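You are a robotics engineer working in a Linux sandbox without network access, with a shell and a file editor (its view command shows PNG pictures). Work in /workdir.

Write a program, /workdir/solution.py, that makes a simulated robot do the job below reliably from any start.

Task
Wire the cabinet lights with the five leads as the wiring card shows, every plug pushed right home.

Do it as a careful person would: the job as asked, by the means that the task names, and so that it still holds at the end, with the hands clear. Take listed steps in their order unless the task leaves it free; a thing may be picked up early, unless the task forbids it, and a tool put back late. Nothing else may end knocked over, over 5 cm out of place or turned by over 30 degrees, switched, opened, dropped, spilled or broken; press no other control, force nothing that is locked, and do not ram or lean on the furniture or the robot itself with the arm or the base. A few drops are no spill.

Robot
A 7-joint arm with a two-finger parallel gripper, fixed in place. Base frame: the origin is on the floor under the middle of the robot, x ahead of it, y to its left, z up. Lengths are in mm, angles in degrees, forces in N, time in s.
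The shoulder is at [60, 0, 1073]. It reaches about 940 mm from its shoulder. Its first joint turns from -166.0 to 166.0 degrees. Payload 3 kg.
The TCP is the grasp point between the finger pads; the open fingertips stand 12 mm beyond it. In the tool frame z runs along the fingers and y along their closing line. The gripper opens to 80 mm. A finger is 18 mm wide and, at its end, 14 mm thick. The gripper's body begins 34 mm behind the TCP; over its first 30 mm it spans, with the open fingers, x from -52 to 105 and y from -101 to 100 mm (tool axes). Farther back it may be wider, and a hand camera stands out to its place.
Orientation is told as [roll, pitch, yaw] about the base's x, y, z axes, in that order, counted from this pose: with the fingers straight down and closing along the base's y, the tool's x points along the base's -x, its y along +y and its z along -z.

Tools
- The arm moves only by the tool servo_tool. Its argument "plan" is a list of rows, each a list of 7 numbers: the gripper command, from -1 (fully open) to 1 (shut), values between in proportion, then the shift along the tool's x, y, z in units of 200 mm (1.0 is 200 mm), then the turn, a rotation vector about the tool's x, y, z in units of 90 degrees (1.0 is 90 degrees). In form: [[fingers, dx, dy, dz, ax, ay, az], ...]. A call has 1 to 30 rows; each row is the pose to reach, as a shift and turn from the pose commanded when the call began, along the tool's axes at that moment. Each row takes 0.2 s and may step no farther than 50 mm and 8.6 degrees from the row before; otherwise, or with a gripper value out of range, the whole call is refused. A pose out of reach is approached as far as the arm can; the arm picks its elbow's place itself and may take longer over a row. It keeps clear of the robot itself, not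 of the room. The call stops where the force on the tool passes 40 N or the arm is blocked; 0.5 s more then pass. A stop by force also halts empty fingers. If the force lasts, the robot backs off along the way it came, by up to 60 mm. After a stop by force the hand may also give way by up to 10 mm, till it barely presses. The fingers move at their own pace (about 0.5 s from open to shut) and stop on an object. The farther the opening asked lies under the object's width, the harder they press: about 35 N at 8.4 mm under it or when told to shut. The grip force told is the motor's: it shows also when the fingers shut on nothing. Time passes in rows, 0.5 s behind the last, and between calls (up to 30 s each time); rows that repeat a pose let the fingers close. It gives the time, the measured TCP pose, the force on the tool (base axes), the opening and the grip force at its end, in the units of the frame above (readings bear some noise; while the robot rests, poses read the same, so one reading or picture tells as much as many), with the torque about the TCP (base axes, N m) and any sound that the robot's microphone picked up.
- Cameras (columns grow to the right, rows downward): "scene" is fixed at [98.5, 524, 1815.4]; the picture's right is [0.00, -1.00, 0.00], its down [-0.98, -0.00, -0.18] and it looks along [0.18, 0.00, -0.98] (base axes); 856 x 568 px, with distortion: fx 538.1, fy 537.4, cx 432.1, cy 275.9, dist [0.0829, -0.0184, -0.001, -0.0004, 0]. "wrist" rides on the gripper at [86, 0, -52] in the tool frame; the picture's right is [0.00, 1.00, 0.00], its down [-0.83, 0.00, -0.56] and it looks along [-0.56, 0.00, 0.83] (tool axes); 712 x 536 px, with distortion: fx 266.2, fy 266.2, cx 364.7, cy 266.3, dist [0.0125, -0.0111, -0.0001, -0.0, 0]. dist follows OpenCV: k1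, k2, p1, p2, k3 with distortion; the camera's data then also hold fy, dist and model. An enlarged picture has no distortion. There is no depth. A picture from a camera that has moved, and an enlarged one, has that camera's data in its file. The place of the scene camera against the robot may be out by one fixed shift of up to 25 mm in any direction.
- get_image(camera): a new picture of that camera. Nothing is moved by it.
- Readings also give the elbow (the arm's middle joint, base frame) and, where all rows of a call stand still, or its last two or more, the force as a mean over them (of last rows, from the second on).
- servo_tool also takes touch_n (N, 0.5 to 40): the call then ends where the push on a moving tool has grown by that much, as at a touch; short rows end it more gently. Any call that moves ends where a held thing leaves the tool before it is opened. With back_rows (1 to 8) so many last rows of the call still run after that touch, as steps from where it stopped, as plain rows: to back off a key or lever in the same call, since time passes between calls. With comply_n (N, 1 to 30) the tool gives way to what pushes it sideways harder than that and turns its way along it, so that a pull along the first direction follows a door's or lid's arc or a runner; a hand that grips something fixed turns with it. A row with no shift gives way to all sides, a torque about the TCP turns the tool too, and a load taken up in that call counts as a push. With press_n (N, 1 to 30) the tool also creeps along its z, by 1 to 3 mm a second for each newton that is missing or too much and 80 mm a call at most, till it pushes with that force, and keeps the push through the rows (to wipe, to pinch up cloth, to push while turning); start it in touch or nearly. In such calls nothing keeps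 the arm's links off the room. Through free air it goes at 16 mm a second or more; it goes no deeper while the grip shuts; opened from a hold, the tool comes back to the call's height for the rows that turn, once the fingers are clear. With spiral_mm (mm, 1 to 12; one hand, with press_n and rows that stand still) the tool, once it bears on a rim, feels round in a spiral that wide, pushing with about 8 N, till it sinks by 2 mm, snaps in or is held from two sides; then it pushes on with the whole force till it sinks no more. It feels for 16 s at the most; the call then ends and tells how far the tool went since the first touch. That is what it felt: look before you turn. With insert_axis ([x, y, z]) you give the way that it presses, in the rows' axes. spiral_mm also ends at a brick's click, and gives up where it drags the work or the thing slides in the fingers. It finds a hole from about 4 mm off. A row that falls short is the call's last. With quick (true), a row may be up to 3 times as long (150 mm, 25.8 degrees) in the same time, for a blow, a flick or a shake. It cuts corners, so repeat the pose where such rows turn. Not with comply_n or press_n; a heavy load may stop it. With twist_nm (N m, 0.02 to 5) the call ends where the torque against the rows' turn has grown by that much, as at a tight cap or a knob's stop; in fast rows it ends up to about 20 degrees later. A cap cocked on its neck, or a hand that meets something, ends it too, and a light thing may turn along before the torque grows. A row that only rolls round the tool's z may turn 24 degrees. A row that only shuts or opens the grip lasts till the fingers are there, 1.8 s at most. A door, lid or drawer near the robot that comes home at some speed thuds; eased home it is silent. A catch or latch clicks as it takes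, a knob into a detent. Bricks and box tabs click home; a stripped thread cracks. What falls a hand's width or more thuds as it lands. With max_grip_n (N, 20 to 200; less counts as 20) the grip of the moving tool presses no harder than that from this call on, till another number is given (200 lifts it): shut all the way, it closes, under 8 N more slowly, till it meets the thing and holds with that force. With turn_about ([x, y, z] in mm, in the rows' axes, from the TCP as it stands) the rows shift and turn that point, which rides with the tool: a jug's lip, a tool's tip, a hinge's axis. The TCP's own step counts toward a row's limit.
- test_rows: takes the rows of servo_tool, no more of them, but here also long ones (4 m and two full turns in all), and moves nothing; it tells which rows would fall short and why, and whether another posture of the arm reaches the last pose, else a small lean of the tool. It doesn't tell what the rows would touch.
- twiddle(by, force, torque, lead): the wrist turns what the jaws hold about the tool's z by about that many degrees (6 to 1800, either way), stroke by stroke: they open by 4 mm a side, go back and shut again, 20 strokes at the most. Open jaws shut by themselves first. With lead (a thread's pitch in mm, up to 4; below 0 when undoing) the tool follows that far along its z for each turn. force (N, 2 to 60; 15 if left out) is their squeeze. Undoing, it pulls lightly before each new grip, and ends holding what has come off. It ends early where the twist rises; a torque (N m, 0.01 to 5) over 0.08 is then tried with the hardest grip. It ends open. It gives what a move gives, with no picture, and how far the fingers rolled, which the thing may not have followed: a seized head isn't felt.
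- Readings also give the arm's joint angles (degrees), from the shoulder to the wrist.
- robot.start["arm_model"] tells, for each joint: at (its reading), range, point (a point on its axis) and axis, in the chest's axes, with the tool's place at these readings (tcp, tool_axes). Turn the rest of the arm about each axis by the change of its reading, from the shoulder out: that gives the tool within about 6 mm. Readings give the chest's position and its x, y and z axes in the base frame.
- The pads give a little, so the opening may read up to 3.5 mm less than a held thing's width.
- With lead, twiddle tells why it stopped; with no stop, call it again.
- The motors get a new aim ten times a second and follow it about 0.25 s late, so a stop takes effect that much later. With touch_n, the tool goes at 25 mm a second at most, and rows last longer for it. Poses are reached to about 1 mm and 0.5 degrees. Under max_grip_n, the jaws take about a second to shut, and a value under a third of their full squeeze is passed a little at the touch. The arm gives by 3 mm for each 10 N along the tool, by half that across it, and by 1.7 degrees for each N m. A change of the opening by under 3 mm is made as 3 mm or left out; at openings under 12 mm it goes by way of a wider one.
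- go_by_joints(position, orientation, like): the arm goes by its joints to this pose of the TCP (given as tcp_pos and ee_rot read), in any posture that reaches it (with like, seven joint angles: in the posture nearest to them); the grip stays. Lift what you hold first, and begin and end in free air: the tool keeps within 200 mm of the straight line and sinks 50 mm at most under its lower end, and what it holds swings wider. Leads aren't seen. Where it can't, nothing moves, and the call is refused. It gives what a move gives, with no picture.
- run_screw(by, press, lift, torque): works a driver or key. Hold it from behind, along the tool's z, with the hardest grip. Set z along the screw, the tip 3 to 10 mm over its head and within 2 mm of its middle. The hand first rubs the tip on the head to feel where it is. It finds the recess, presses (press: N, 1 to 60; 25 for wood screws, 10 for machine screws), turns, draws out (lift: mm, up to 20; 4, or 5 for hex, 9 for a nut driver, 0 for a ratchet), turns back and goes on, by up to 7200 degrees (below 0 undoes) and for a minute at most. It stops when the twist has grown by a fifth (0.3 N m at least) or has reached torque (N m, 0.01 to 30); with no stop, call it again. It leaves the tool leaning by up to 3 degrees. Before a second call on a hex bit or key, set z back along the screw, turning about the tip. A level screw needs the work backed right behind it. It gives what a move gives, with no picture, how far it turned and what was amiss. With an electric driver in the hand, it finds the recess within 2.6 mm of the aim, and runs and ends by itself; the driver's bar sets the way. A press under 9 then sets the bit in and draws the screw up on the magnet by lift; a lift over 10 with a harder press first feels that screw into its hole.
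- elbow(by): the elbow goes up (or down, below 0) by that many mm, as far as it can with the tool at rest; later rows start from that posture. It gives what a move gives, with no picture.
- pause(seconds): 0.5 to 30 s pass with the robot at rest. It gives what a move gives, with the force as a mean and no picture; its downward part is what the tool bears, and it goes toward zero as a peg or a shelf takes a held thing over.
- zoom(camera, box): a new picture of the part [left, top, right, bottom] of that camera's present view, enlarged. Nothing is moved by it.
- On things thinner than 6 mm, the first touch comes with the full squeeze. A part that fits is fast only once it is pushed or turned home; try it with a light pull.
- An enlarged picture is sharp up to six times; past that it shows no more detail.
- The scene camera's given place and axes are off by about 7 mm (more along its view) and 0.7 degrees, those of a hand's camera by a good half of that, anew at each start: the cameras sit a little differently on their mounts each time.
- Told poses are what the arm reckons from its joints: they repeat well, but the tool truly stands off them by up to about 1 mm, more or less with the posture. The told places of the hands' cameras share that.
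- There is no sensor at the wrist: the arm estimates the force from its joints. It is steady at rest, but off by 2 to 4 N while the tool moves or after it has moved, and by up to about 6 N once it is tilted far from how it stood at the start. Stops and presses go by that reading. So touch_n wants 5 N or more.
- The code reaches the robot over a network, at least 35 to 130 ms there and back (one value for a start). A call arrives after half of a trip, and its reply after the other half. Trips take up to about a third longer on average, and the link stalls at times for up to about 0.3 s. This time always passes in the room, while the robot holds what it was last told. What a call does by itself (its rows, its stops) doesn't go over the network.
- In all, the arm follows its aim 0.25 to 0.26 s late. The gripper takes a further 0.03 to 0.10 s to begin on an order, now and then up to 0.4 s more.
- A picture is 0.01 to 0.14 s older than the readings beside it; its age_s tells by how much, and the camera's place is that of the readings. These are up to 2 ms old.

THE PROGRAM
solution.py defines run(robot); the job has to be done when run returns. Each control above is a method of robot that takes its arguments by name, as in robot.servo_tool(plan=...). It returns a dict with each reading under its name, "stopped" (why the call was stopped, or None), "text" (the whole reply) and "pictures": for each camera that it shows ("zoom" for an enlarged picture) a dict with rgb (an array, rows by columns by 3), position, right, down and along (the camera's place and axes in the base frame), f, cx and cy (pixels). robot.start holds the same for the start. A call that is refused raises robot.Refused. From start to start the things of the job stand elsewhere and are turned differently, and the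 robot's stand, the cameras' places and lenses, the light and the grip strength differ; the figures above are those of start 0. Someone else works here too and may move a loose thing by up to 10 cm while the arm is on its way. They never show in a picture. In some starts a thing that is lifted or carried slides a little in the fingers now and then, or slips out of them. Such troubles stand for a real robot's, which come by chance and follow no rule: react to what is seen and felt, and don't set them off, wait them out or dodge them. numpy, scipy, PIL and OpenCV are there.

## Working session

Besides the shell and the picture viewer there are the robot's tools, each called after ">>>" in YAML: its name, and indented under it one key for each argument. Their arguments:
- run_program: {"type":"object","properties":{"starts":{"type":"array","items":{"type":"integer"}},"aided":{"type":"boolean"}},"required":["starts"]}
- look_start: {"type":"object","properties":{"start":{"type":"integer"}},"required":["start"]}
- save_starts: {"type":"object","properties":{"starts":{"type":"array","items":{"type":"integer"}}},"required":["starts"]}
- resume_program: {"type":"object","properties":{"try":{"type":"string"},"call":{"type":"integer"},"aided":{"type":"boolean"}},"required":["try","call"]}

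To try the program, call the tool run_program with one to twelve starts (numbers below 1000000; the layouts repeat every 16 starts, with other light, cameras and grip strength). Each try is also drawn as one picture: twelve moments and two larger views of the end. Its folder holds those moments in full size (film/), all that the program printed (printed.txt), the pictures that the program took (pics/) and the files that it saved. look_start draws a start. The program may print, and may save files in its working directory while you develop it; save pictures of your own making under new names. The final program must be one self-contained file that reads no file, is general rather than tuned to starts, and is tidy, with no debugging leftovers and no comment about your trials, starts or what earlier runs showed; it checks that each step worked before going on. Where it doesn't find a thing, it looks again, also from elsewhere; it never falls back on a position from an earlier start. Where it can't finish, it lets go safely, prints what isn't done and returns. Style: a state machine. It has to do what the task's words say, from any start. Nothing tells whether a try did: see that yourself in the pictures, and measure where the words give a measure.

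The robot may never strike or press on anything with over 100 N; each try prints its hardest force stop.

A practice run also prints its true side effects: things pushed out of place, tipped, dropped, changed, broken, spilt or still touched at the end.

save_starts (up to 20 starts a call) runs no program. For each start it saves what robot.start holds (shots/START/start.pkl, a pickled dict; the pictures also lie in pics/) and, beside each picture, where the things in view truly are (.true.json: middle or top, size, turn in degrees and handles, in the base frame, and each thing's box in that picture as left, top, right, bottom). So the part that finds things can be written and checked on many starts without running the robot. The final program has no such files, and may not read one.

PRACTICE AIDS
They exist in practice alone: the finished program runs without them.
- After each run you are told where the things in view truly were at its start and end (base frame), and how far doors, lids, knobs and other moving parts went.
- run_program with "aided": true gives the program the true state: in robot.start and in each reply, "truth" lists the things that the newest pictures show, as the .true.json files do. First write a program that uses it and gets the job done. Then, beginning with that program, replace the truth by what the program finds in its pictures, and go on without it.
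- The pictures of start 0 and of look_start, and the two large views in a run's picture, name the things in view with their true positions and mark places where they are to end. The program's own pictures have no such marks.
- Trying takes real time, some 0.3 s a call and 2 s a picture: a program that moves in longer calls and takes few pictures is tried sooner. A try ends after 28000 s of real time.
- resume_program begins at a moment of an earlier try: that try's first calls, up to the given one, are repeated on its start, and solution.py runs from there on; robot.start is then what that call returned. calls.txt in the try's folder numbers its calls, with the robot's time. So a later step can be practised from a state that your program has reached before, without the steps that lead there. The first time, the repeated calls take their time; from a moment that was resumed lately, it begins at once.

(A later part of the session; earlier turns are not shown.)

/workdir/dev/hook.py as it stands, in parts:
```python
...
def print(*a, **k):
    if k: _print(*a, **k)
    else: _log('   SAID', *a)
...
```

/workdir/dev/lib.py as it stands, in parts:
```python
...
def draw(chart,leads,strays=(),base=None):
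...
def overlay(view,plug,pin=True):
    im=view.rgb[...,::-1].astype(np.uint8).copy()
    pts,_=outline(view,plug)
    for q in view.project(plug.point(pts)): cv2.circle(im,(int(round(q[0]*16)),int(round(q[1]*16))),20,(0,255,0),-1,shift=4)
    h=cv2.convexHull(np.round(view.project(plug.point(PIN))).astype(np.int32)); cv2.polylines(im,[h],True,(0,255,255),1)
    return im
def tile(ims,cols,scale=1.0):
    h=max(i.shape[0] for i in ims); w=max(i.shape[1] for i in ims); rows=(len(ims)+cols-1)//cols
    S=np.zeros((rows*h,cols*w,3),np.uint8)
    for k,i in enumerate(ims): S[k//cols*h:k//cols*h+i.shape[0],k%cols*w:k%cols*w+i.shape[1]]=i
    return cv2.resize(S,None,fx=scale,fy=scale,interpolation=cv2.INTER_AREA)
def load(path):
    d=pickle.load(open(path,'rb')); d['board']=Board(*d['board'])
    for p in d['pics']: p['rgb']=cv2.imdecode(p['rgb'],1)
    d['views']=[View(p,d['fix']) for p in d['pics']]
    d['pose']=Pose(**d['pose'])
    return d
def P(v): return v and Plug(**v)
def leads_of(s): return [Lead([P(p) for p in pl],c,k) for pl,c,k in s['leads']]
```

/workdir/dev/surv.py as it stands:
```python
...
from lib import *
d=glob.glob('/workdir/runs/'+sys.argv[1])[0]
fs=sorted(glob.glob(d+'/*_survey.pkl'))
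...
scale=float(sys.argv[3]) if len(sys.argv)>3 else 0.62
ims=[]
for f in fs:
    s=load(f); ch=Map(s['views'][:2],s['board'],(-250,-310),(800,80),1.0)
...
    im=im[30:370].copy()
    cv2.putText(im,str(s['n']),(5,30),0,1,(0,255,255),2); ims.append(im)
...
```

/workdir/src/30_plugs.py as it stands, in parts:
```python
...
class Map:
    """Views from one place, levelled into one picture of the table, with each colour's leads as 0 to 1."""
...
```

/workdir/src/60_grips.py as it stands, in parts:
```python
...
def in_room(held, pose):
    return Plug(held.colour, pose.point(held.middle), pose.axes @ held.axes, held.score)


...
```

```bash
cd /workdir && cat src/70_plan.py dev/hook.py; cat dev/surv.py; cat dev/lib.py; ls runs/010_start4 | head -30; ls runs/010_start4/film
```

```text
# ------------------------------------------------------------------------------ what comes next

# Plans are made in the board's plane. A route is a list of (x, y, spin) for the held end of a
# cable; the spin is counted from how it lay, in degrees or as a share of the whole.
STAGE = -16.0  # the depth at which a pin's tip waits before its hole
STAGE_Y = STAGE + TAIL[0] - PIN_TIP[0]
HOME_Y = TAIL[0] - BODY_HALF[0]
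OPEN_Y = (-215.0, -80.0)  # between these the table is open


def mate(socket):
    return next(b if a == socket else a for _, a, b in WIRING if socket in (a, b))


def spread_evenly(points, count, weights=1.0):
    """So many points at equal distances along a line through the given ones."""
    points = np.asarray(points, float)
    along = np.r_[0, np.cumsum(np.linalg.norm(np.diff(points, axis=0) * weights, axis=1) + 1e-6)]
    return np.stack([np.interp(np.linspace(0, along[-1], count), along, column) for column in points.T], -1)


def ramp(value, zero, one):
    return np.clip((value - zero) / (one - zero), 0, 1)


class Chain:
    """A cable and the plug on its far end as a springy chain that keeps its shape and rubs on the table."""

    STIFFNESS = 1.9e6    # in mm of cable weight, times mm squared
    PLUG_WEIGHT = 317.0  # in mm of cable
    AIRBORNE = 76.0      # so much of the cable is off the table behind the hand

    def __init__(self, board, cable, yaw, plug):
        """The cable leaves the hand with the heading yaw."""
        points = board.local(np.vstack([cable, plug.point(TAIL)]))[:, :2]
        length = np.linalg.norm(np.diff(points, axis=0), axis=1).sum()
        links = np.diff(spread_evenly(points, max(2, round(length / 16)) + 1), axis=0)
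        self.start = points[0]
        self.lengths = np.r_[np.linalg.norm(links, axis=1) + 1e-6, -TAIL[0]]
        ends = np.radians(np.array([yaw, plug.yaw]) - board.yaw + 90.0)
        self.angles = np.unwrap(np.r_[ends[0], np.arctan2(links[:, 1], links[:, 0]), ends[1]])

    def drag(self, routes, steps=42):
        """For each route, the chain's joints at each step, and how far it then turns from end to end."""
        routes = np.array([spread_evenly(route, steps, np.array([1.0, 1.0, 0.8])) for route in routes])
        lengths, count = self.lengths, len(self.lengths)
        springs = self.STIFFNESS / np.r_[lengths[0] / 2, lengths[1:-1], lengths[0] / 2]
        difference = np.eye(count) - np.eye(count, k=-1)
        arcs = np.cumsum(lengths)
        friction = lengths * np.clip((arcs - self.AIRBORNE) / 40 + 0.5, 0.02, 1)
        friction[-2:] = friction[-2] + 0.3 * self.PLUG_WEIGHT, 0.7 * self.PLUG_WEIGHT
        later = np.maximum.outer(np.arange(count), np.arange(count))

        def onward(values):
            return np.cumsum(values[:, ::-1], 1)[:, ::-1]

        def links_at(angles):
            return lengths[:, None] * np.stack([np.cos(angles), np.sin(angles)], -1)

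        angles = np.tile(self.angles[1:], (len(routes), 1))
        speeds = np.ones(angles.shape)
        joints = [routes[:, :1, :2] + np.cumsum(links_at(angles), 1)]
        for before, now in zip(np.moveaxis(routes, 1, 0), np.moveaxis(routes, 1, 0)[1:]):
            shift = (now - before)[:, None, :2]
            normals = links_at(angles + np.pi / 2)
            first = self.angles[0] + np.radians(now[:, 2])
            bending = (springs * (np.diff(np.c_[first, angles], axis=1) - np.diff(self.angles))) @ difference
            x, y = np.moveaxis(joints[-1], -1, 0)
            into_board = (np.maximum(y + np.r_[np.full(count - 1, 4.0), 12.0], 0) * (y < 25) * (arcs > self.AIRBORNE / 2)
                          * (x > BOARD_BOX[0][0]) * (x < BOARD_BOX[1][0]))
            wall = 30.0 * (into_board > 0)
            firm = (difference.T * springs @ difference
                    + normals[..., 1, None] * normals[:, None, :, 1] * onward(wall)[:, later])
            pushed = -bending - normals[..., 1] * onward(wall * (into_board + shift[..., 1]))
            for _ in range(2):
                drag = onward(friction / (speeds + 0.3))
                change = np.linalg.solve(firm + normals @ normals.transpose(0, 2, 1) * drag[:, later],
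                                         (pushed - (normals * shift).sum(2) * drag)[..., None]).clip(-0.3, 0.3)
                speeds = np.linalg.norm(shift + np.cumsum(normals * change, 1), axis=2)
            angles = angles + change[..., 0]
            joints.append(now[:, None, :2] + np.cumsum(links_at(angles), 1))
        return np.stack(joints, 1), np.degrees(angles[:, -1] - first)


def crosses_itself(lines):
    """For each line of points, whether two of its pieces cross."""
    start, piece = lines[:, :-1], np.diff(lines, axis=1)

    def side(points):
        offset = points[:, None] - start[:, :, None]
        return piece[:, :, None, 0] * offset[..., 1] - piece[:, :, None, 1] * offset[..., 0]

    straddles = side(start) * side(start + piece) < -1e-3
    return np.triu(straddles & straddles.transpose(0, 2, 1), 2).any((1, 2))


class Risks:
    """What moving one lead risks among the others, as costs."""

    def __init__(self, room, lead):
        self.room, self.board = room, room.board
        self.others = [other for other in room.leads if other is not lead]
        self.plugs = self._field([plug.point([TAIL, TAIL / 2, 0 * TAIL, PIN_TIP / 2, PIN_TIP])
                                  for other in self.others for plug in other.loose if plug.score])
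        self.loose_cables = self._field([other.cable for other in self.others if other.loose])
        self.wired_cables = self._field([other.cable for other in self.others if not other.loose])

    def _field(self, groups):
        """A function that tells how far places are from the nearest of these points."""
        def cells(places):
            return tuple(np.moveaxis(np.clip(np.round((places + 450) / 3), 0, [479, 239]).astype(int), -1, 0))

        free = np.ones((480, 240), bool)
        free[0, 0] = False
        for points in groups:
            free[cells(self.board.local(points)[:, :2])] = False
        distances = 3 * ndimage.distance_transform_edt(free)
        return lambda places: distances[cells(places)]

    def sweep(self, joints):
        """Of ploughing into the other leads on the way."""
        moves, places = np.linalg.norm(np.diff(joints, axis=1), axis=3), joints[:, 1:]
        nearest = np.minimum(self.plugs(places) - 5, self.loose_cables(places))
        cable = (ramp(nearest, 10, 4) + 0.3 * ramp(self.wired_cables(places), 10, 4)) * moves
        plug = (ramp(nearest, 18, 8) + ramp(self.wired_cables(places), 18, 8)) * moves
        over_edge = ramp(places[:, :, -1, 1], OPEN_Y[0] - 15, OPEN_Y[0] - 40).max(1)
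        return 0.004 * cable[:, :, 4:-2].sum((1, 2)) + 0.02 * plug[:, :, -2:].sum((1, 2)) + 15 * over_edge

    def landing(self, joints, boxes):
        """Of the plug's ending where the fingers can't get at it."""
        middle = joints[:, -1, -1]
        away = np.linalg.norm((self.board.world(np.c_[middle, np.zeros(len(middle))]) - SHOULDER)[:, :2], axis=1)
        return (9 * ramp(box_distances(middle, boxes), 55, 20) + 6 * ramp(self.plugs(middle), 50, 20)
                + 2 * ramp(self.loose_cables(middle), 35, 10) + 4 * ramp(self.wired_cables(middle), 35, 10)
                + 9 * ramp(away, 760, 830) + 3 * ramp(middle[:, 1], OPEN_Y[0] + 20, OPEN_Y[0] - 15)
                + 2 * ramp(joints[:, -1, :, 1].min(1), OPEN_Y[0] - 30, OPEN_Y[0] - 90))

    def covering(self, colour, socket):
        """Of the finished cable's hanging over the leads that are still loose."""
        ends = np.array([SOCKETS[socket], SOCKETS[mate(socket)]])
        half = np.ptp(ends) / 2
        depth = math.sqrt(2 * (CABLE_LENGTH[colour] / math.pi) ** 2 - half ** 2)
        angles = np.linspace(0, np.pi, 40)
        loop = np.c_[ends.mean() + half * np.cos(angles), HOME_Y - depth * np.sin(angles)]
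        return 6 * ramp(self.plugs(loop).min(), 35, 10) + 4 * ramp(self.loose_cables(loop).min(), 20, 5)


class Step:
    """A plug to take, the socket that it is for, and the route there."""

    def __init__(self, plug, socket, route, cost):
        self.plug, self.socket, self.route, self.cost = plug, socket, route, cost


class Tug:
    """A place at which to pinch a cable, its heading there, and the route along which to pull it."""

    def __init__(self, colour, point, yaw, route, cost):
        self.colour, self.point, self.yaw, self.route, self.cost = colour, point, yaw, route, cost


def spin_to(board, yaw, place, socket):
    """By how much the wrist turns a plug on its way to a socket."""
    return wrist_yaw(board.yaw, board.socket(socket)) - wrist_yaw(yaw, place)


def route_to(board, lead, plug, socket, via=(), early=None):
    """A route for a plug's tail, with shares of the spin: even ones, unless early tells that before the last leg."""
    start, anchor = (board.local(end.point(TAIL))[:2] for end in (plug, lead.other(plug)))
    places = [start, start + 8 * unit(anchor - start)]
    if start[1] > STAGE_Y + 25:
        places.append([places[1][0], STAGE_Y])
    places = np.array([*places, *via, [SOCKETS[socket], STAGE_Y]])
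    shares = np.r_[0, np.cumsum(np.linalg.norm(np.diff(places, axis=0), axis=1))]
    shares /= shares[-1]
    if early is not None:
        shares[:-1] *= early / shares[-2]
    return np.c_[places, shares]


def first_step(room, lead, plugs, free):
    """The least risky way to seat one of these plugs of a lead that lies loose, or None."""
    board, risks, steps = room.board, Risks(room, lead), []
    rivals = sorted(board.local(other.cable)[:, 0].mean() for other in risks.others
                    if other.colour == lead.colour and len(other.loose) == 2)
    for plug, socket in itertools.product(plugs, free):
        grip = room.plug_grip(plug, socket)
        if grip is None:
            continue
        x, partner = SOCKETS[socket], lead.other(plug)
        routes = [route_to(board, lead, plug, socket)]
        routes += [route_to(board, lead, plug, socket, [(x + aside, out)], early)
                   for aside in (-140, -70, 0, 70, 140) for out in (-115, -190) for early in (0.0, 0.5, 1.0)]
        chain = Chain(board, lead.cable_from(plug), plug.yaw + 180.0, partner)
        spin = spin_to(board, plug.yaw, plug.middle, socket)
        joints, turning = chain.drag([np.vstack([route, [x, HOME_Y, 1.0]]) * [1.0, 1.0, spin] for route in routes])
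        ends = board.world(np.c_[joints[:, -1, -1], np.zeros(len(routes))])
        turning += [spin_to(board, board.yaw + 180.0 + angle, end, mate(socket)) for angle, end in zip(turning, ends)]
        twisted = (abs(turning - math.copysign(180.0, SOCKETS[mate(socket)] - x)) > 90) | crosses_itself(joints[:, -1])
        crowded = ramp(np.linalg.norm(joints[:, -1, :6] - joints[:, -1, -1:], axis=2).min(1), 50, 20)
        left = sorted((SOCKETS[name] + SOCKETS[mate(name)]) / 2 for name in free if name not in (socket, mate(socket)))[::2]
        costs = (grip.cost + risks.covering(lead.colour, socket) + 0.004 * sum(abs(a - b) for a, b in zip(rivals, left))
                 + risks.sweep(joints) + risks.landing(joints, room.boxes() + [seated_box(socket)]) + 7 * twisted + 4 * crowded
                 + [0.004 * np.linalg.norm(np.diff(route[:, :2], axis=0), axis=1).sum() for route in routes])
        steps.append(Step(plug, socket, routes[costs.argmin()], costs.min()))
    return min(steps, key=lambda step: step.cost, default=None)


def second_step(room, lead):
    """The way to seat a lead's other plug, or None if the fingers can't get at it."""
    plug = lead.loose[0]
    socket = mate(lead.other(plug).socket)
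    grip = room.plug_grip(plug, socket)
    return grip and Step(plug, socket, route_to(room.board, lead, plug, socket), grip.cost)


def best_tug(room, chart, lead, plug, tried):
    """The least risky way to pull a plug into the open by its cable, or None. Places already tried cost more."""
    board, risks, anchor = room.board, Risks(room, lead), lead.other(plug)
    cable = lead.cable_from(plug)
    shown = ndimage.map_coordinates(ndimage.maximum_filter(chart.leads[lead.colour], 3), chart.view.project(cable).T[::-1], order=1)
    holds = []
    for k in range(4, len(cable) - (20 if anchor.socket else 4), 2):
        yaw = heading(cable[k - 2] - cable[k + 2])
        grip = shown[k - 3:k + 4].mean() > 0.5 and room.cable_grip(cable[k], yaw)
        if grip:
            holds.append((grip.cost + 0.06 * k + 3 * sum(np.linalg.norm(cable[k] - point) < 15 for point in tried), k, yaw))
    tugs = []
    for cost, k, yaw in sorted(holds)[:4]:
        chain = Chain(board, cable[k::-1], yaw, plug)
        ends = np.array([(*(chain.start + (dx, dy)), spin) for dx in range(-120, 121, 30) for dy in range(-180, 121, 30)
                         for spin in (-50, 0, 50) if math.hypot(dx, dy) > 25])
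        fine = (ends[:, 1] > OPEN_Y[0]) & (ends[:, 1] < OPEN_Y[1] + 10)
        if anchor.socket:
            slack = max(0.85 * 3.0 * (len(cable) - k), np.linalg.norm((cable[k] - anchor.point(TAIL))[:2]))
            fine &= np.linalg.norm(ends[:, :2] - board.local(anchor.point(TAIL))[:2], axis=1) < slack
        routes = np.array([[(*chain.start, 0.0), end] for end in ends[fine]])
        if len(routes):
            joints, _ = chain.drag(routes, 20)
            passed = routes[:, :1, :2] + np.linspace(0.2, 1, 9)[:, None] * (routes[:, 1:, :2] - routes[:, :1, :2])
            costs = (cost + risks.sweep(joints) + risks.landing(joints, room.boxes()) + 0.01 * abs(routes[:, 1, 2])
                     + 0.01 * np.linalg.norm(routes[:, 1, :2] - chain.start, axis=1)
                     + 20 * ramp(box_distances(passed, room.boxes()).min(1), 24, 12)
                     + 3 * ramp(np.minimum(risks.plugs(passed), risks.wired_cables(passed)), 22, 10).mean(1))
            tugs.append(Tug(lead.colour, cable[k], yaw, routes[costs.argmin()], costs.min()))
    return min(tugs, key=lambda tug: tug.cost, default=None)


# ======== development log (not part of the final program)
import pickle, time, traceback
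_LOG = open('log.txt', 'w', buffering=1)
def _log(*a): print(*a, file=_LOG)
def _r(v, n=1): return None if v is None else np.round(np.asarray(v, float), n).tolist()
def _pl(job, p): return f"{p.colour[0]}{_r(job.board.local(p.middle))} h{wrap(p.yaw - job.board.yaw + 90):.0f} d{p.dip:.0f} s{p.score:.2f}" + (f" [{p.socket}]" if p.socket else '')
def _hd(p): return f"{_r(p.middle)} tip{_r(p.point(PIN_TIP))} rot{_r(turn_between(FINGERS_DOWN, p.axes), 0)} s{p.score:.2f}"
class _Robot:
    def __init__(self, robot):
        self._r, self.start, self.Refused, self.n, self.clock, self.looks = robot, robot.start, robot.Refused, 0, 0, []
    def __getattr__(self, name):
        def call(**kw):
            self.n += 1
            r = getattr(self._r, name)(**kw)
            self.clock = r.get('clock', self.clock)
            if r.get('stopped') or r.get('heard') or 'spiral_mm' in kw:
                _log(f"      #{self.n} stopped={str(r.get('stopped')).replace('the force on the tool changed by as much as was asked', 'touch').split('; the commanded')[0][:200]} heard={r.get('heard')} F={r.get('wrist_force')} w={r.get('gripper_width')}")
            return r
        return call
def _spy(name, show):
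    inner = globals()[name]
    def f(*a, **k):
        r = inner(*a, **k); _log('   ' + show(r, *a)); return r
    globals()[name] = f
_spy('fit_held', lambda r, v, held, pose: f'held {_hd(held)} seen {_hd(r)}')
_spy('seat_gap', lambda r, v, b, p: f'gap {p.socket} {_r(r)}')
_spy('spot_cable', lambda r, v, c, p, yaw: f'cable {r and (_r(r[0] - p), r[1] - yaw)}')
_spy('adjust', lambda r, *a: f'board {_r(r[0].origin)} {r[0].yaw:.1f} fix {_r(r[1])} miss {r[2]:.2f}')
_look = Arm.look
def _look2(self, points):
    v = _look(self, points); self.robot.looks.append(v.picture); return v
Arm.look = _look2
def _wrap(name):
    inner = getattr(Job, name)
    def state(self):
        t, rb = time.process_time(), self.robot
        rb.looks = []
        _log(f"#{rb.n} t={rb.clock:.0f} {name}")
        nxt = None
        try:
            nxt = inner(self)
            return nxt
        except Exception as e:
            _log('   TROUBLE', name, repr(e)[:260])
            if not isinstance(e, Trouble): _log(traceback.format_exc())
            raise
        finally:
            try: _after(self, name, getattr(nxt, '__name__', None))
            except Exception: _log(traceback.format_exc())
            if time.process_time() - t > 8: _log(f'   cpu {time.process_time() - t:.1f}')
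    state.__name__ = name
    setattr(Job, name, state)
def _dump(job, name, **more):
    d = dict(name=name, n=job.robot.n, board=(job.board.origin, job.board.yaw), fix=job.arm.fix, seated={k: p.colour for k, p in job.seated.items()},
             pics=[{k: (cv2.imencode('.jpg', v, [1, 97])[1] if k == 'rgb' else v) for k, v in p.items()} for p in job.robot.looks],
             pose=vars(job.arm.measured()), socket=job.socket, **more)
    pickle.dump(d, open(f'{job.robot.n:04d}_{name}.pkl', 'wb'))
def _after(job, name, nxt):
    V = lambda p: p and dict(vars(p))
    if name == 'survey' and job.robot.looks:
        if len(job.robot.looks) > 2: _log('   RELOOK', len(job.robot.looks) // 2)
        for l in job.leads:
            if l.loose or l.cost > 25: _log(f'   lead c{l.cost:.0f} L{3 * len(l.cable)}', ' | '.join(_pl(job, p) for p in l.plugs))
        _dump(job, name, leads=[([V(p) for p in l.plugs], l.cable, l.cost) for l in job.leads])
    if name == 'choose' and nxt == 'approach': _log('   step', _pl(job, job.plug), '->', job.socket, _r(job.plan.route[2:-1]), f'c{job.plan.cost:.1f}')
    if name == 'choose' and nxt == 'tug': _log('   TUG', job.plan.colour, _r(job.plan.route, 0), f'c{job.plan.cost:.1f}')
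    if name == 'choose' and nxt in ('press_again', 'unplug'): _log('   REPAIR', nxt, job.socket)
    if name == 'approach':
        _log('   plug', _pl(job, job.plug))
        _dump(job, name, plug=V(job.plug), route=job.plan.route)
    if name == 'pick':
        _log('   width', job.arm.width, 'yaw', round(job.arm.aim.yaw), 'lean', _r(job.arm.aim.lean, 0)); _dump(job, name)
    if name == 'align':
        _log('   width', job.arm.width, 'F', _r(job.arm.force @ job.board.axes), 'roll', job.roll, 'hole', _r((job.hole - job.board.socket(job.socket)) @ job.board.axes))
        _dump(job, name, held=V(job.held))
    if name in ('enter', 'push') and job.held: _log('   depth', _r(job.depth()), job.clicked, 'F', _r(job.arm.force @ job.board.axes), 'MISSED' * (nxt == 'align'), 'NOCLICK' * (name == 'push' and not job.clicked))
    if name in ('release', 'inspect', 'tug'): _dump(job, name)
for _n in 'find_board survey inspect choose approach pick carry align enter push release press_again unplug tug recover finish'.split(): _wrap(_n)
_print = print
def print(*a, **k):
    if k: _print(*a, **k)
    else: _log('   SAID', *a)
def run(robot):
    t = time.time()
    job = Job(_Robot(robot))
    job.run()
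    _print('seated', len(job.seated), 'surveys', job.tries['survey'], 'recover', job.tries['recover'], 'real', round(time.time() - t))
"""surv.py run_dir [first last] : the surveys of a run as one sheet"""
from lib import *
d=glob.glob('/workdir/runs/'+sys.argv[1])[0]
fs=sorted(glob.glob(d+'/*_survey.pkl'))
if len(sys.argv)>2: fs=[fs[int(k)] for k in sys.argv[2].split(',')]
scale=float(sys.argv[3]) if len(sys.argv)>3 else 0.62
ims=[]
for f in fs:
    s=load(f); ch=Map(s['views'][:2],s['board'],(-250,-310),(800,80),1.0)
    leads=[Lead([P(p) for p in pl],c,k) for pl,c,k in s['leads']]
    im=draw(ch,leads,[P(p) for p in s['strays']]) if len(sys.argv)<5 else draw(ch,[])
    im=im[30:370].copy()
    cv2.putText(im,str(s['n']),(5,30),0,1,(0,255,255),2); ims.append(im)
cv2.imwrite('a.png',tile(ims,3 if scale<0.7 else 2 if scale<1 else 1,scale))
import sys, json, glob, pickle, os, time
exec(''.join(open(f).read() for f in sorted(glob.glob('/workdir/src/[1-8]*.py'))))
def loadpic(path):
    path=path.replace('.png','').replace('.json','')
    d=json.load(open(path+'.json')); d['rgb']=cv2.imread(path+'.png')[...,::-1].copy()
    return d
def draw(chart,leads,strays=(),base=None):
    im=np.clip(chart.view.rgb if base is None else base,0,255).astype(np.uint8)[...,::-1].copy()
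    cols=[(0,255,0),(0,200,255),(255,0,255),(255,255,0),(0,0,255),(255,128,0)]
    for k,l in enumerate(leads):
        c=cols[k%6]
        if l.cable is not None: cv2.polylines(im,[np.round(chart.view.project(l.cable)).astype(np.int32)],False,c,1)
        for p in l.plugs:
            a,b=np.round(chart.view.project(p.point([[0,0,0],[30,0,0]]))).astype(int)
            cv2.arrowedLine(im,tuple(a),tuple(b),c,1,tipLength=0.25)
        if l.cable is not None: cv2.putText(im,'%d/%d'%(l.cost,3*len(l.cable)),tuple(np.round(chart.view.project(l.cable[len(l.cable)//2])).astype(int)),0,0.4,c,1)
    for p in strays:
        a,b=np.round(chart.view.project(p.point([[0,0,0],[30,0,0]]))).astype(int)
        cv2.arrowedLine(im,tuple(a),tuple(b),(0,0,0),2,tipLength=0.25)
    return im
def overlay(view,plug,pin=True):
    im=view.rgb[...,::-1].astype(np.uint8).copy()
    pts,_=outline(view,plug)
    for q in view.project(plug.point(pts)): cv2.circle(im,(int(round(q[0]*16)),int(round(q[1]*16))),20,(0,255,0),-1,shift=4)
    h=cv2.convexHull(np.round(view.project(plug.point(PIN))).astype(np.int32)); cv2.polylines(im,[h],True,(0,255,255),1)
    return im
def tile(ims,cols,scale=1.0):
    h=max(i.shape[0] for i in ims); w=max(i.shape[1] for i in ims); rows=(len(ims)+cols-1)//cols
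    S=np.zeros((rows*h,cols*w,3),np.uint8)
    for k,i in enumerate(ims): S[k//cols*h:k//cols*h+i.shape[0],k%cols*w:k%cols*w+i.shape[1]]=i
    return cv2.resize(S,None,fx=scale,fy=scale,interpolation=cv2.INTER_AREA)
def load(path):
    d=pickle.load(open(path,'rb')); d['board']=Board(*d['board'])
    for p in d['pics']: p['rgb']=cv2.imdecode(p['rgb'],1)
    d['views']=[View(p,d['fix']) for p in d['pics']]
    d['pose']=Pose(**d['pose'])
    return d
def P(v): return v and Plug(**v)
def leads_of(s): return [Lead([P(p) for p in pl],c,k) for pl,c,k in s['leads']]
0020_survey.pkl
0025_approach.pkl
0028_pick.pkl
0030_align.pkl
0037_release.pkl
0042_survey.pkl
0047_approach.pkl
0050_pick.pkl
0052_align.pkl
0059_release.pkl
0063_survey.pkl
0068_approach.pkl
0071_pick.pkl
0073_align.pkl
0080_release.pkl
0084_survey.pkl
0089_approach.pkl
0092_pick.pkl
0094_align.pkl
0101_release.pkl
0105_survey.pkl
0110_approach.pkl
0113_pick.pkl
0115_align.pkl
0124_release.pkl
0128_survey.pkl
0139_release.pkl
0143_survey.pkl
0153_release.pkl
0158_survey.pkl
00_0s.png
01_22s.png
02_59s.png
03_85s.png
04_116s.png
05_154s.png
06_185s.png
07_232s.png
08_289s.png
09_360s.png
10_449s.png
11_548s.png
```

```bash
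cd /workdir && ls runs/010_start4 | tail -32; sed -n 95,140p runs/010_start4/log.txt | cut -c1-230; echo ......; sed -n 218,275p runs/010_start4/log.txt | cut -c1-230
```

```text
0205_approach.pkl
0208_pick.pkl
0210_align.pkl
0217_release.pkl
0221_survey.pkl
0226_approach.pkl
0229_pick.pkl
0231_align.pkl
0238_release.pkl
0242_survey.pkl
0247_approach.pkl
0250_pick.pkl
0252_align.pkl
0261_release.pkl
0265_survey.pkl
0268_inspect.pkl
0271_inspect.pkl
0274_inspect.pkl
0285_release.pkl
0289_survey.pkl
0292_inspect.pkl
0295_inspect.pkl
0298_inspect.pkl
0301_inspect.pkl
0304_inspect.pkl
calls.txt
film
film.png
log.txt
pics
printed.txt
solution.py
   lead c-4 L171 b[135.7, -133.4, -26.0] h22 d0 s0.90 | b[158.4, -186.8, -26.0] h22 d0 s0.87
   lead c-4 L315 w[245.5, -128.4, -26.0] h-11 d0 s0.85 | w[258.4, -71.1, -26.0] h-11 d0 s0.84
   lead c6 L324 w[700.6, 5.1, -26.0] h-19 d0 s0.66 | w[720.4, 59.5, -26.0] h-19 d0 s0.58
#105 t=191 choose
   step w[258.4, -71.1, -26.0] h-11 d0 s0.84 -> splitter A [] c2.4
#105 t=191 approach
   plug w[258.3, -73.1, -25.3] h-13 d1 s1.00
#110 t=202 pick
   width 13.3 yaw -58 lean [0.0, 0.0, 0.0]
#113 t=206 carry
#114 t=213 align
   held [-1.0, 0.0, 9.1] tip[-24.0, 0.0, 9.7] rot[0.0, 1.0, 0.0] s1.00 seen [-5.6, 0.1, 9.4] tip[-27.7, 0.1, 15.7] rot[0.0, 16.0, -0.0] s1.00
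   width 13.3 F [1.1, 1.1, 0.1] roll 0 hole [-0.1, 0.0, 0.2]
#115 t=213 enter
   depth 5.1 False F [0.1, -2.3, -1.1]  
#117 t=217 push
      #118 stopped=stopped in row 10: touch heard=None F=[-1.0, 0.0, 0.9] w=13.3
   depth 9.1 False F [0.5, 0.6, 7.7]  NOCLICK
#120 t=224 release
   gap splitter A 9.8
#124 t=228 survey
   lead c-4 L171 b[158.4, -186.8, -26.0] h22 d0 s0.88 | b[135.7, -133.4, -26.0] h22 d0 s0.87
   lead c7 L309 w[231.0, -22.8, 0.0] h90 d-0 s1.00 [splitter A] | w[245.5, -128.5, -26.0] h-4 d0 s0.86
   lead c6 L324 w[700.6, 5.1, -26.0] h-19 d0 s0.67 | w[721.3, 59.5, -26.0] h-19 d0 s0.57
#128 t=232 choose
   REPAIR press_again splitter A
#128 t=232 press_again
#133 t=243 push
      #134 stopped=stopped in row 8: touch heard=None F=[0.7, -0.6, 0.8] w=13.3
   depth 2.5 False F [0.8, 0.2, 1.0]  NOCLICK
#136 t=250 release
   gap splitter A 5.4
#139 t=252 survey
   lead c-4 L174 b[158.4, -186.8, -26.0] h22 d0 s0.88 | b[135.7, -133.4, -26.0] h22 d0 s0.86
   lead c-1 L312 w[231.0, -18.4, 0.0] h90 d-0 s1.00 [splitter A] | w[245.5, -129.4, -26.0] h-4 d0 s0.85
   lead c6 L321 w[700.6, 5.1, -26.0] h-19 d0 s0.62 | w[720.3, 59.5, -26.0] h-19 d0 s0.58
#143 t=256 choose
   REPAIR press_again splitter A
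#143 t=256 press_again
#148 t=267 push
      #149 stopped=stopped in row 11: touch heard=snap F=[-1.3, -4.4, 3.1] w=13.3
   depth 8.9 True F [2.1, 0.2, 0.6]  
#150 t=271 release
   gap splitter A 0.9
#153 t=274 survey
   lead c-4 L174 b[135.7, -133.4, -26.0] h22 d0 s0.87 | b[158.4, -186.8, -26.0] h22 d0 s0.87
......
   gap light B 0.2
#238 t=435 survey
   lead c10 L318 w[465.0, -13.0, 0.0] h90 d-0 s1.00 [light B] | w[636.2, -50.3, -26.0] h-34 d0 s0.68
#242 t=439 choose
   step w[636.2, -50.3, -26.0] h-34 d0 s0.68 -> splitter B [] c0.7
#242 t=439 approach
   plug w[635.8, -51.7, -26.0] h-35 d-0 s1.00
#247 t=450 pick
   width 13.3 yaw -80 lean [0.0, 0.0, 0.0]
#250 t=455 carry
#251 t=473 align
   held [-1.4, -0.0, 10.3] tip[-24.4, 0.0, 10.3] rot[0.0, -0.0, 0.0] s1.00 seen [-5.9, -0.0, 10.5] tip[-28.2, -0.0, 16.2] rot[0.0, 14.0, -0.0] s1.00
   width 13.3 F [0.2, 0.8, -0.1] roll 0 hole [0.1, 0.0, -0.5]
#252 t=473 enter
   depth 6.0 False F [0.8, 0.2, -0.8]  
#254 t=477 push
      #255 stopped=stopped in row 10: touch heard=None F=[0.1, -0.6, 1.3] w=13.3
   depth 10.5 False F [1.0, -1.8, 5.7]  NOCLICK
#257 t=484 release
   gap splitter B 7.7
#261 t=488 survey
#265 t=492 choose
#265 t=492 inspect
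   gap dimmer IN -0.3
   gap driver OUT -0.0
#268 t=499 choose
#268 t=499 inspect
   gap dimmer OUT -0.1
   gap splitter IN -0.5
#271 t=502 choose
#271 t=502 inspect
   gap splitter C -0.3
   gap splitter A 0.6
   gap splitter B 6.8
#274 t=505 choose
   REPAIR press_again splitter B
#274 t=505 press_again
#279 t=511 push
      #280 stopped=stopped in row 7: touch heard=None F=[-0.6, -2.0, 0.9] w=13.3
      #281 stopped=None heard=snap F=[-16.3, -21.5, 8.7] w=13.3
   depth 9.3 True F [0.9, -0.2, -1.2]  
#282 t=518 release
   gap splitter B 1.4
#285 t=520 survey
#289 t=524 choose
#289 t=524 inspect
   gap dimmer IN -0.9
   gap driver OUT -0.6
#292 t=531 choose
#292 t=531 inspect
   gap dimmer OUT -0.2
   gap splitter IN -0.6
#295 t=534 choose
#295 t=534 inspect
   gap splitter C 0.0
   gap splitter A 0.8
   gap splitter B 1.2
#298 t=537 choose
```

```bash
cd /workdir && cat > dev/surv.py <<'EOF'
"""surv.py run_dir [i,j,..|all] [scale] [plain] : the surveys of a run as one sheet"""
from lib import *
d=glob.glob('/workdir/runs/'+sys.argv[1])[0]
fs=sorted(glob.glob(d+'/*_survey.pkl'))
if len(sys.argv)>2 and sys.argv[2]!='all': fs=[fs[int(k)] for k in sys.argv[2].split(',')]
scale=float(sys.argv[3]) if len(sys.argv)>3 else 0.62
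ims=[]
for f in fs:
    s=load(f); ch=Map(s['views'][:2],s['board'],(-250,-310),(800,80),1.0)
    im=draw(ch,leads_of(s)) if len(sys.argv)<5 else draw(ch,[])
    im=im[30:370].copy()
    cv2.putText(im,str(s['n']),(5,30),0,1,(0,255,255),2); ims.append(im)
cv2.imwrite('/workdir/dev/a.png',tile(ims,3 if scale<0.7 else 2 if scale<1 else 1,scale))
EOF
cd dev && python3 surv.py 010_start13
```

```text
(no output)
```

View /workdir/dev/a.png

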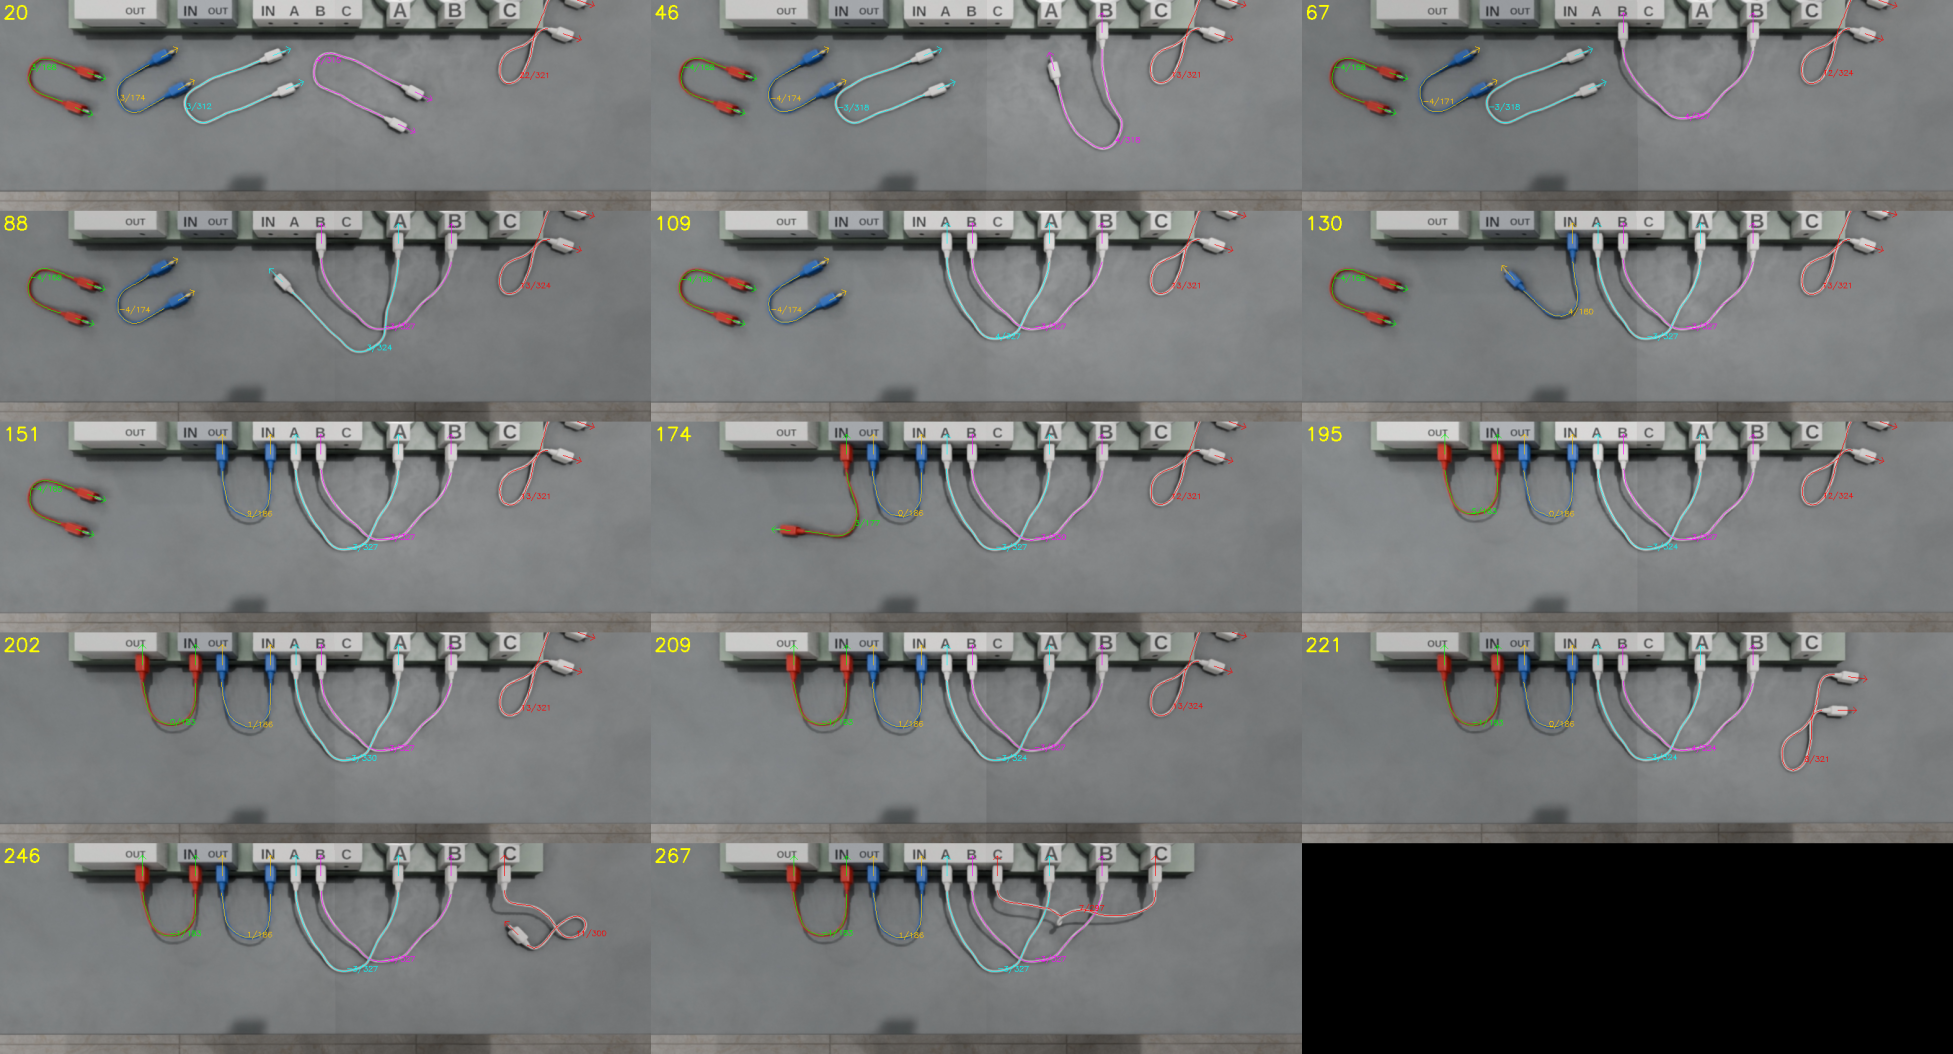

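```bash
cd /workdir && sed -n 112,152p runs/010_start4/calls.txt | cut -c1-260; ls runs/010_start4/pics | head -5; grep -h "held\|depth\|gap" runs/010_start4/log.txt | cut -c1-200 | head -60
```

```text
112 205.3 s servo_tool
113 206.5 s servo_tool
114 212.6 s servo_tool
115 212.7 s zoom
116 214.5 s servo_tool
117 216.7 s servo_tool
118 219.3 s servo_tool
119 222.8 s servo_tool
120 223.8 s servo_tool
121 225.5 s servo_tool
122 226.9 s servo_tool
123 227.9 s servo_tool
124 228.0 s zoom
125 229.1 s servo_tool
126 231.7 s servo_tool
127 231.8 s zoom
128 232.0 s zoom
129 236.2 s servo_tool
130 239.1 s servo_tool
131 240.1 s servo_tool
132 241.9 s servo_tool
133 243.1 s servo_tool
134 245.3 s servo_tool
135 248.7 s servo_tool
136 249.8 s servo_tool
137 250.8 s servo_tool
138 252.2 s servo_tool
139 252.3 s zoom
140 253.6 s servo_tool
141 256.2 s servo_tool
142 256.3 s zoom
143 256.4 s zoom
144 260.6 s servo_tool
145 263.5 s servo_tool
146 264.5 s servo_tool
147 266.1 s servo_tool
148 267.4 s servo_tool
149 270.1 s servo_tool
150 271.2 s servo_tool
151 272.2 s servo_tool
152 273.6 s servo_tool
000_scene.json
000_scene.png
000_wrist.json
000_wrist.png
003_zoom.json
   held [-1.3, -0.0, 9.0] tip[-24.3, 0.0, 8.9] rot[0.0, -0.0, 0.0] s1.00 seen [-1.2, 0.1, 8.9] tip[-24.2, 0.1, 8.6] rot[0.0, -1.0, -0.0] s1.00
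   depth 4.4 False F [0.9, -2.5, -1.3]  
   depth 11.5 True F [-2.5, 2.9, -3.6]  
   gap dimmer IN -0.6
   held [-1.1, -0.0, 9.0] tip[-24.1, 0.0, 8.8] rot[0.0, -1.0, 0.0] s1.00 seen [-1.3, 0.1, 8.9] tip[-24.3, 0.2, 8.7] rot[0.0, -0.0, 0.0] s0.99
   depth 4.6 False F [1.3, -5.2, 0.0]  
   depth 11.6 True F [0.5, -0.4, -0.4]  
   gap driver OUT -0.7
   held [-1.7, 0.0, 9.1] tip[-24.7, 0.0, 9.3] rot[0.0, 0.0, 0.0] s1.00 seen [-1.3, 0.1, 9.3] tip[-24.3, 0.0, 9.2] rot[0.0, -0.0, -0.0] s0.93
   depth 4.5 False F [1.1, -6.5, 2.0]  
   depth 10.4 True F [-0.6, 3.5, -2.8]  
   gap splitter C -0.1
   held [-0.6, -0.0, 8.7] tip[-23.6, 0.0, 8.8] rot[0.0, 0.0, 0.0] s1.00 seen [0.1, 0.1, 8.7] tip[-22.9, 0.1, 8.6] rot[0.0, -0.0, -0.0] s0.97
   depth 4.3 False F [0.7, -0.8, -0.1]  
   depth 9.8 True F [0.2, 0.5, 0.3]  
   gap light C 0.2
   held [-1.0, 0.0, 9.1] tip[-24.0, 0.0, 9.7] rot[0.0, 1.0, 0.0] s1.00 seen [-5.6, 0.1, 9.4] tip[-27.7, 0.1, 15.7] rot[0.0, 16.0, -0.0] s1.00
   depth 5.1 False F [0.1, -2.3, -1.1]  
   depth 9.1 False F [0.5, 0.6, 7.7]  NOCLICK
   gap splitter A 9.8
   depth 2.5 False F [0.8, 0.2, 1.0]  NOCLICK
   gap splitter A 5.4
   depth 8.9 True F [2.1, 0.2, 0.6]  
   gap splitter A 0.9
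   held [-1.3, -0.0, 9.5] tip[-24.3, 0.0, 9.5] rot[0.0, -0.0, 0.0] s1.00 seen [-0.9, 0.2, 9.5] tip[-23.9, 0.0, 9.2] rot[0.0, -1.0, -0.0] s0.96
   depth 4.3 False F [-0.3, -4.9, 1.9]  
   depth 10.6 True F [-0.2, 0.5, 0.4]  
   gap light A -0.1
   held [-1.3, 0.0, 9.8] tip[-24.3, 0.0, 9.9] rot[0.0, 0.0, 0.0] s1.00 seen [-1.4, 0.2, 10.7] tip[-24.4, 0.0, 11.0] rot[0.0, 1.0, -0.0] s0.99
   depth 3.4 False F [1.8, -7.4, 1.4]  
   depth 10.4 True F [0.2, -0.5, -0.2]  
   gap dimmer OUT -0.7
   held [-0.9, -0.0, 9.1] tip[-23.9, 0.0, 8.4] rot[0.0, -2.0, 0.0] s1.00 seen [-1.4, 0.1, 8.6] tip[-24.4, 0.1, 8.2] rot[0.0, -1.0, -0.0] s1.00
   depth 4.7 False F [0.4, -4.0, 0.7]  
   depth 11.8 True F [-0.3, -0.1, -1.0]  
   gap splitter IN -0.6
   held [-1.0, 0.0, 9.1] tip[-24.0, 0.0, 9.4] rot[0.0, 1.0, 0.0] s1.00 seen [-0.6, 0.2, 9.4] tip[-23.6, 0.0, 9.4] rot[0.0, 0.0, -0.0] s0.92
   depth 3.8 False F [0.4, -6.6, 1.2]  
   depth 10.1 True F [0.7, 0.0, -0.2]  
   gap light B 0.2
   held [-1.4, -0.0, 10.3] tip[-24.4, 0.0, 10.3] rot[0.0, -0.0, 0.0] s1.00 seen [-5.9, -0.0, 10.5] tip[-28.2, -0.0, 16.2] rot[0.0, 14.0, -0.0] s1.00
   depth 6.0 False F [0.8, 0.2, -0.8]  
   depth 10.5 False F [1.0, -1.8, 5.7]  NOCLICK
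   gap splitter B 7.7
   gap dimmer IN -0.3
   gap driver OUT -0.0
   gap dimmer OUT -0.1
   gap splitter IN -0.5
   gap splitter C -0.3
   gap splitter A 0.6
   gap splitter B 6.8
   depth 9.3 True F [0.9, -0.2, -1.2]  
   gap splitter B 1.4
   gap dimmer IN -0.9
   gap driver OUT -0.6
   gap dimmer OUT -0.2
   gap splitter IN -0.6
   gap splitter C 0.0
   gap splitter A 0.8
   gap splitter B 1.2
```

```bash
cd /workdir/dev && cat > t11.py <<'EOF'
from lib import *
d='/workdir/runs/010_start4/'
ims=[]
for f in ['0094_align','0115_align','0252_align','0101_release','0124_release','0139_release','0153_release','0261_release','0285_release']:
    s=load(d+f+'.pkl'); v=s['views'][0]
    if 'align' in f:
        im=overlay(v,in_room(P(s['held']),s['pose']))
    else:
        im=v.rgb[...,::-1].copy()
    cv2.putText(im,f,(5,30),0,1,(0,255,255),2); ims.append(im)
    print(f,im.shape)
cv2.imwrite('a.png',tile(ims,3,0.8))
EOF
python3 t11.py; grep -h "stopped" ../runs/010_start4/log.txt | cut -c1-150
```

```text
0094_align (539, 712, 3)
0115_align (539, 712, 3)
0252_align (539, 712, 3)
0101_release (539, 712, 3)
0124_release (539, 712, 3)
0139_release (539, 712, 3)
0153_release (539, 712, 3)
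0261_release (539, 712, 3)
0285_release (539, 712, 3)
      #33 stopped=None heard=snap F=[-14.8, -22.5, 5.9] w=13.3
      #55 stopped=stopped in row 10: touch heard=snap F=[-1.5, -5.2, 0.9] w=13.3
      #76 stopped=None heard=snap F=[-21.5, -23.7, 8.7] w=13.3
      #96 stopped=stopped in row 8: touch heard=None F=[-0.1, -1.1, -0.1] w=13.3
      #97 stopped=stopped in row 11: touch heard=snap F=[-1.3, -1.7, 1.3] w=13.3
      #118 stopped=stopped in row 10: touch heard=None F=[-1.0, 0.0, 0.9] w=13.3
      #134 stopped=stopped in row 8: touch heard=None F=[0.7, -0.6, 0.8] w=13.3
      #149 stopped=stopped in row 11: touch heard=snap F=[-1.3, -4.4, 3.1] w=13.3
      #171 stopped=None heard=snap F=[-21.0, -20.5, 9.3] w=13.3
      #192 stopped=None heard=snap F=[-17.5, -26.0, 8.4] w=13.3
      #213 stopped=None heard=snap F=[-16.2, -21.1, 7.8] w=13.3
      #234 stopped=stopped in row 10: touch heard=snap F=[-1.5, -3.7, 1.0] w=13.3
      #255 stopped=stopped in row 10: touch heard=None F=[0.1, -0.6, 1.3] w=13.3
      #280 stopped=stopped in row 7: touch heard=None F=[-0.6, -2.0, 0.9] w=13.3
      #281 stopped=None heard=snap F=[-16.3, -21.5, 8.7] w=13.3
```

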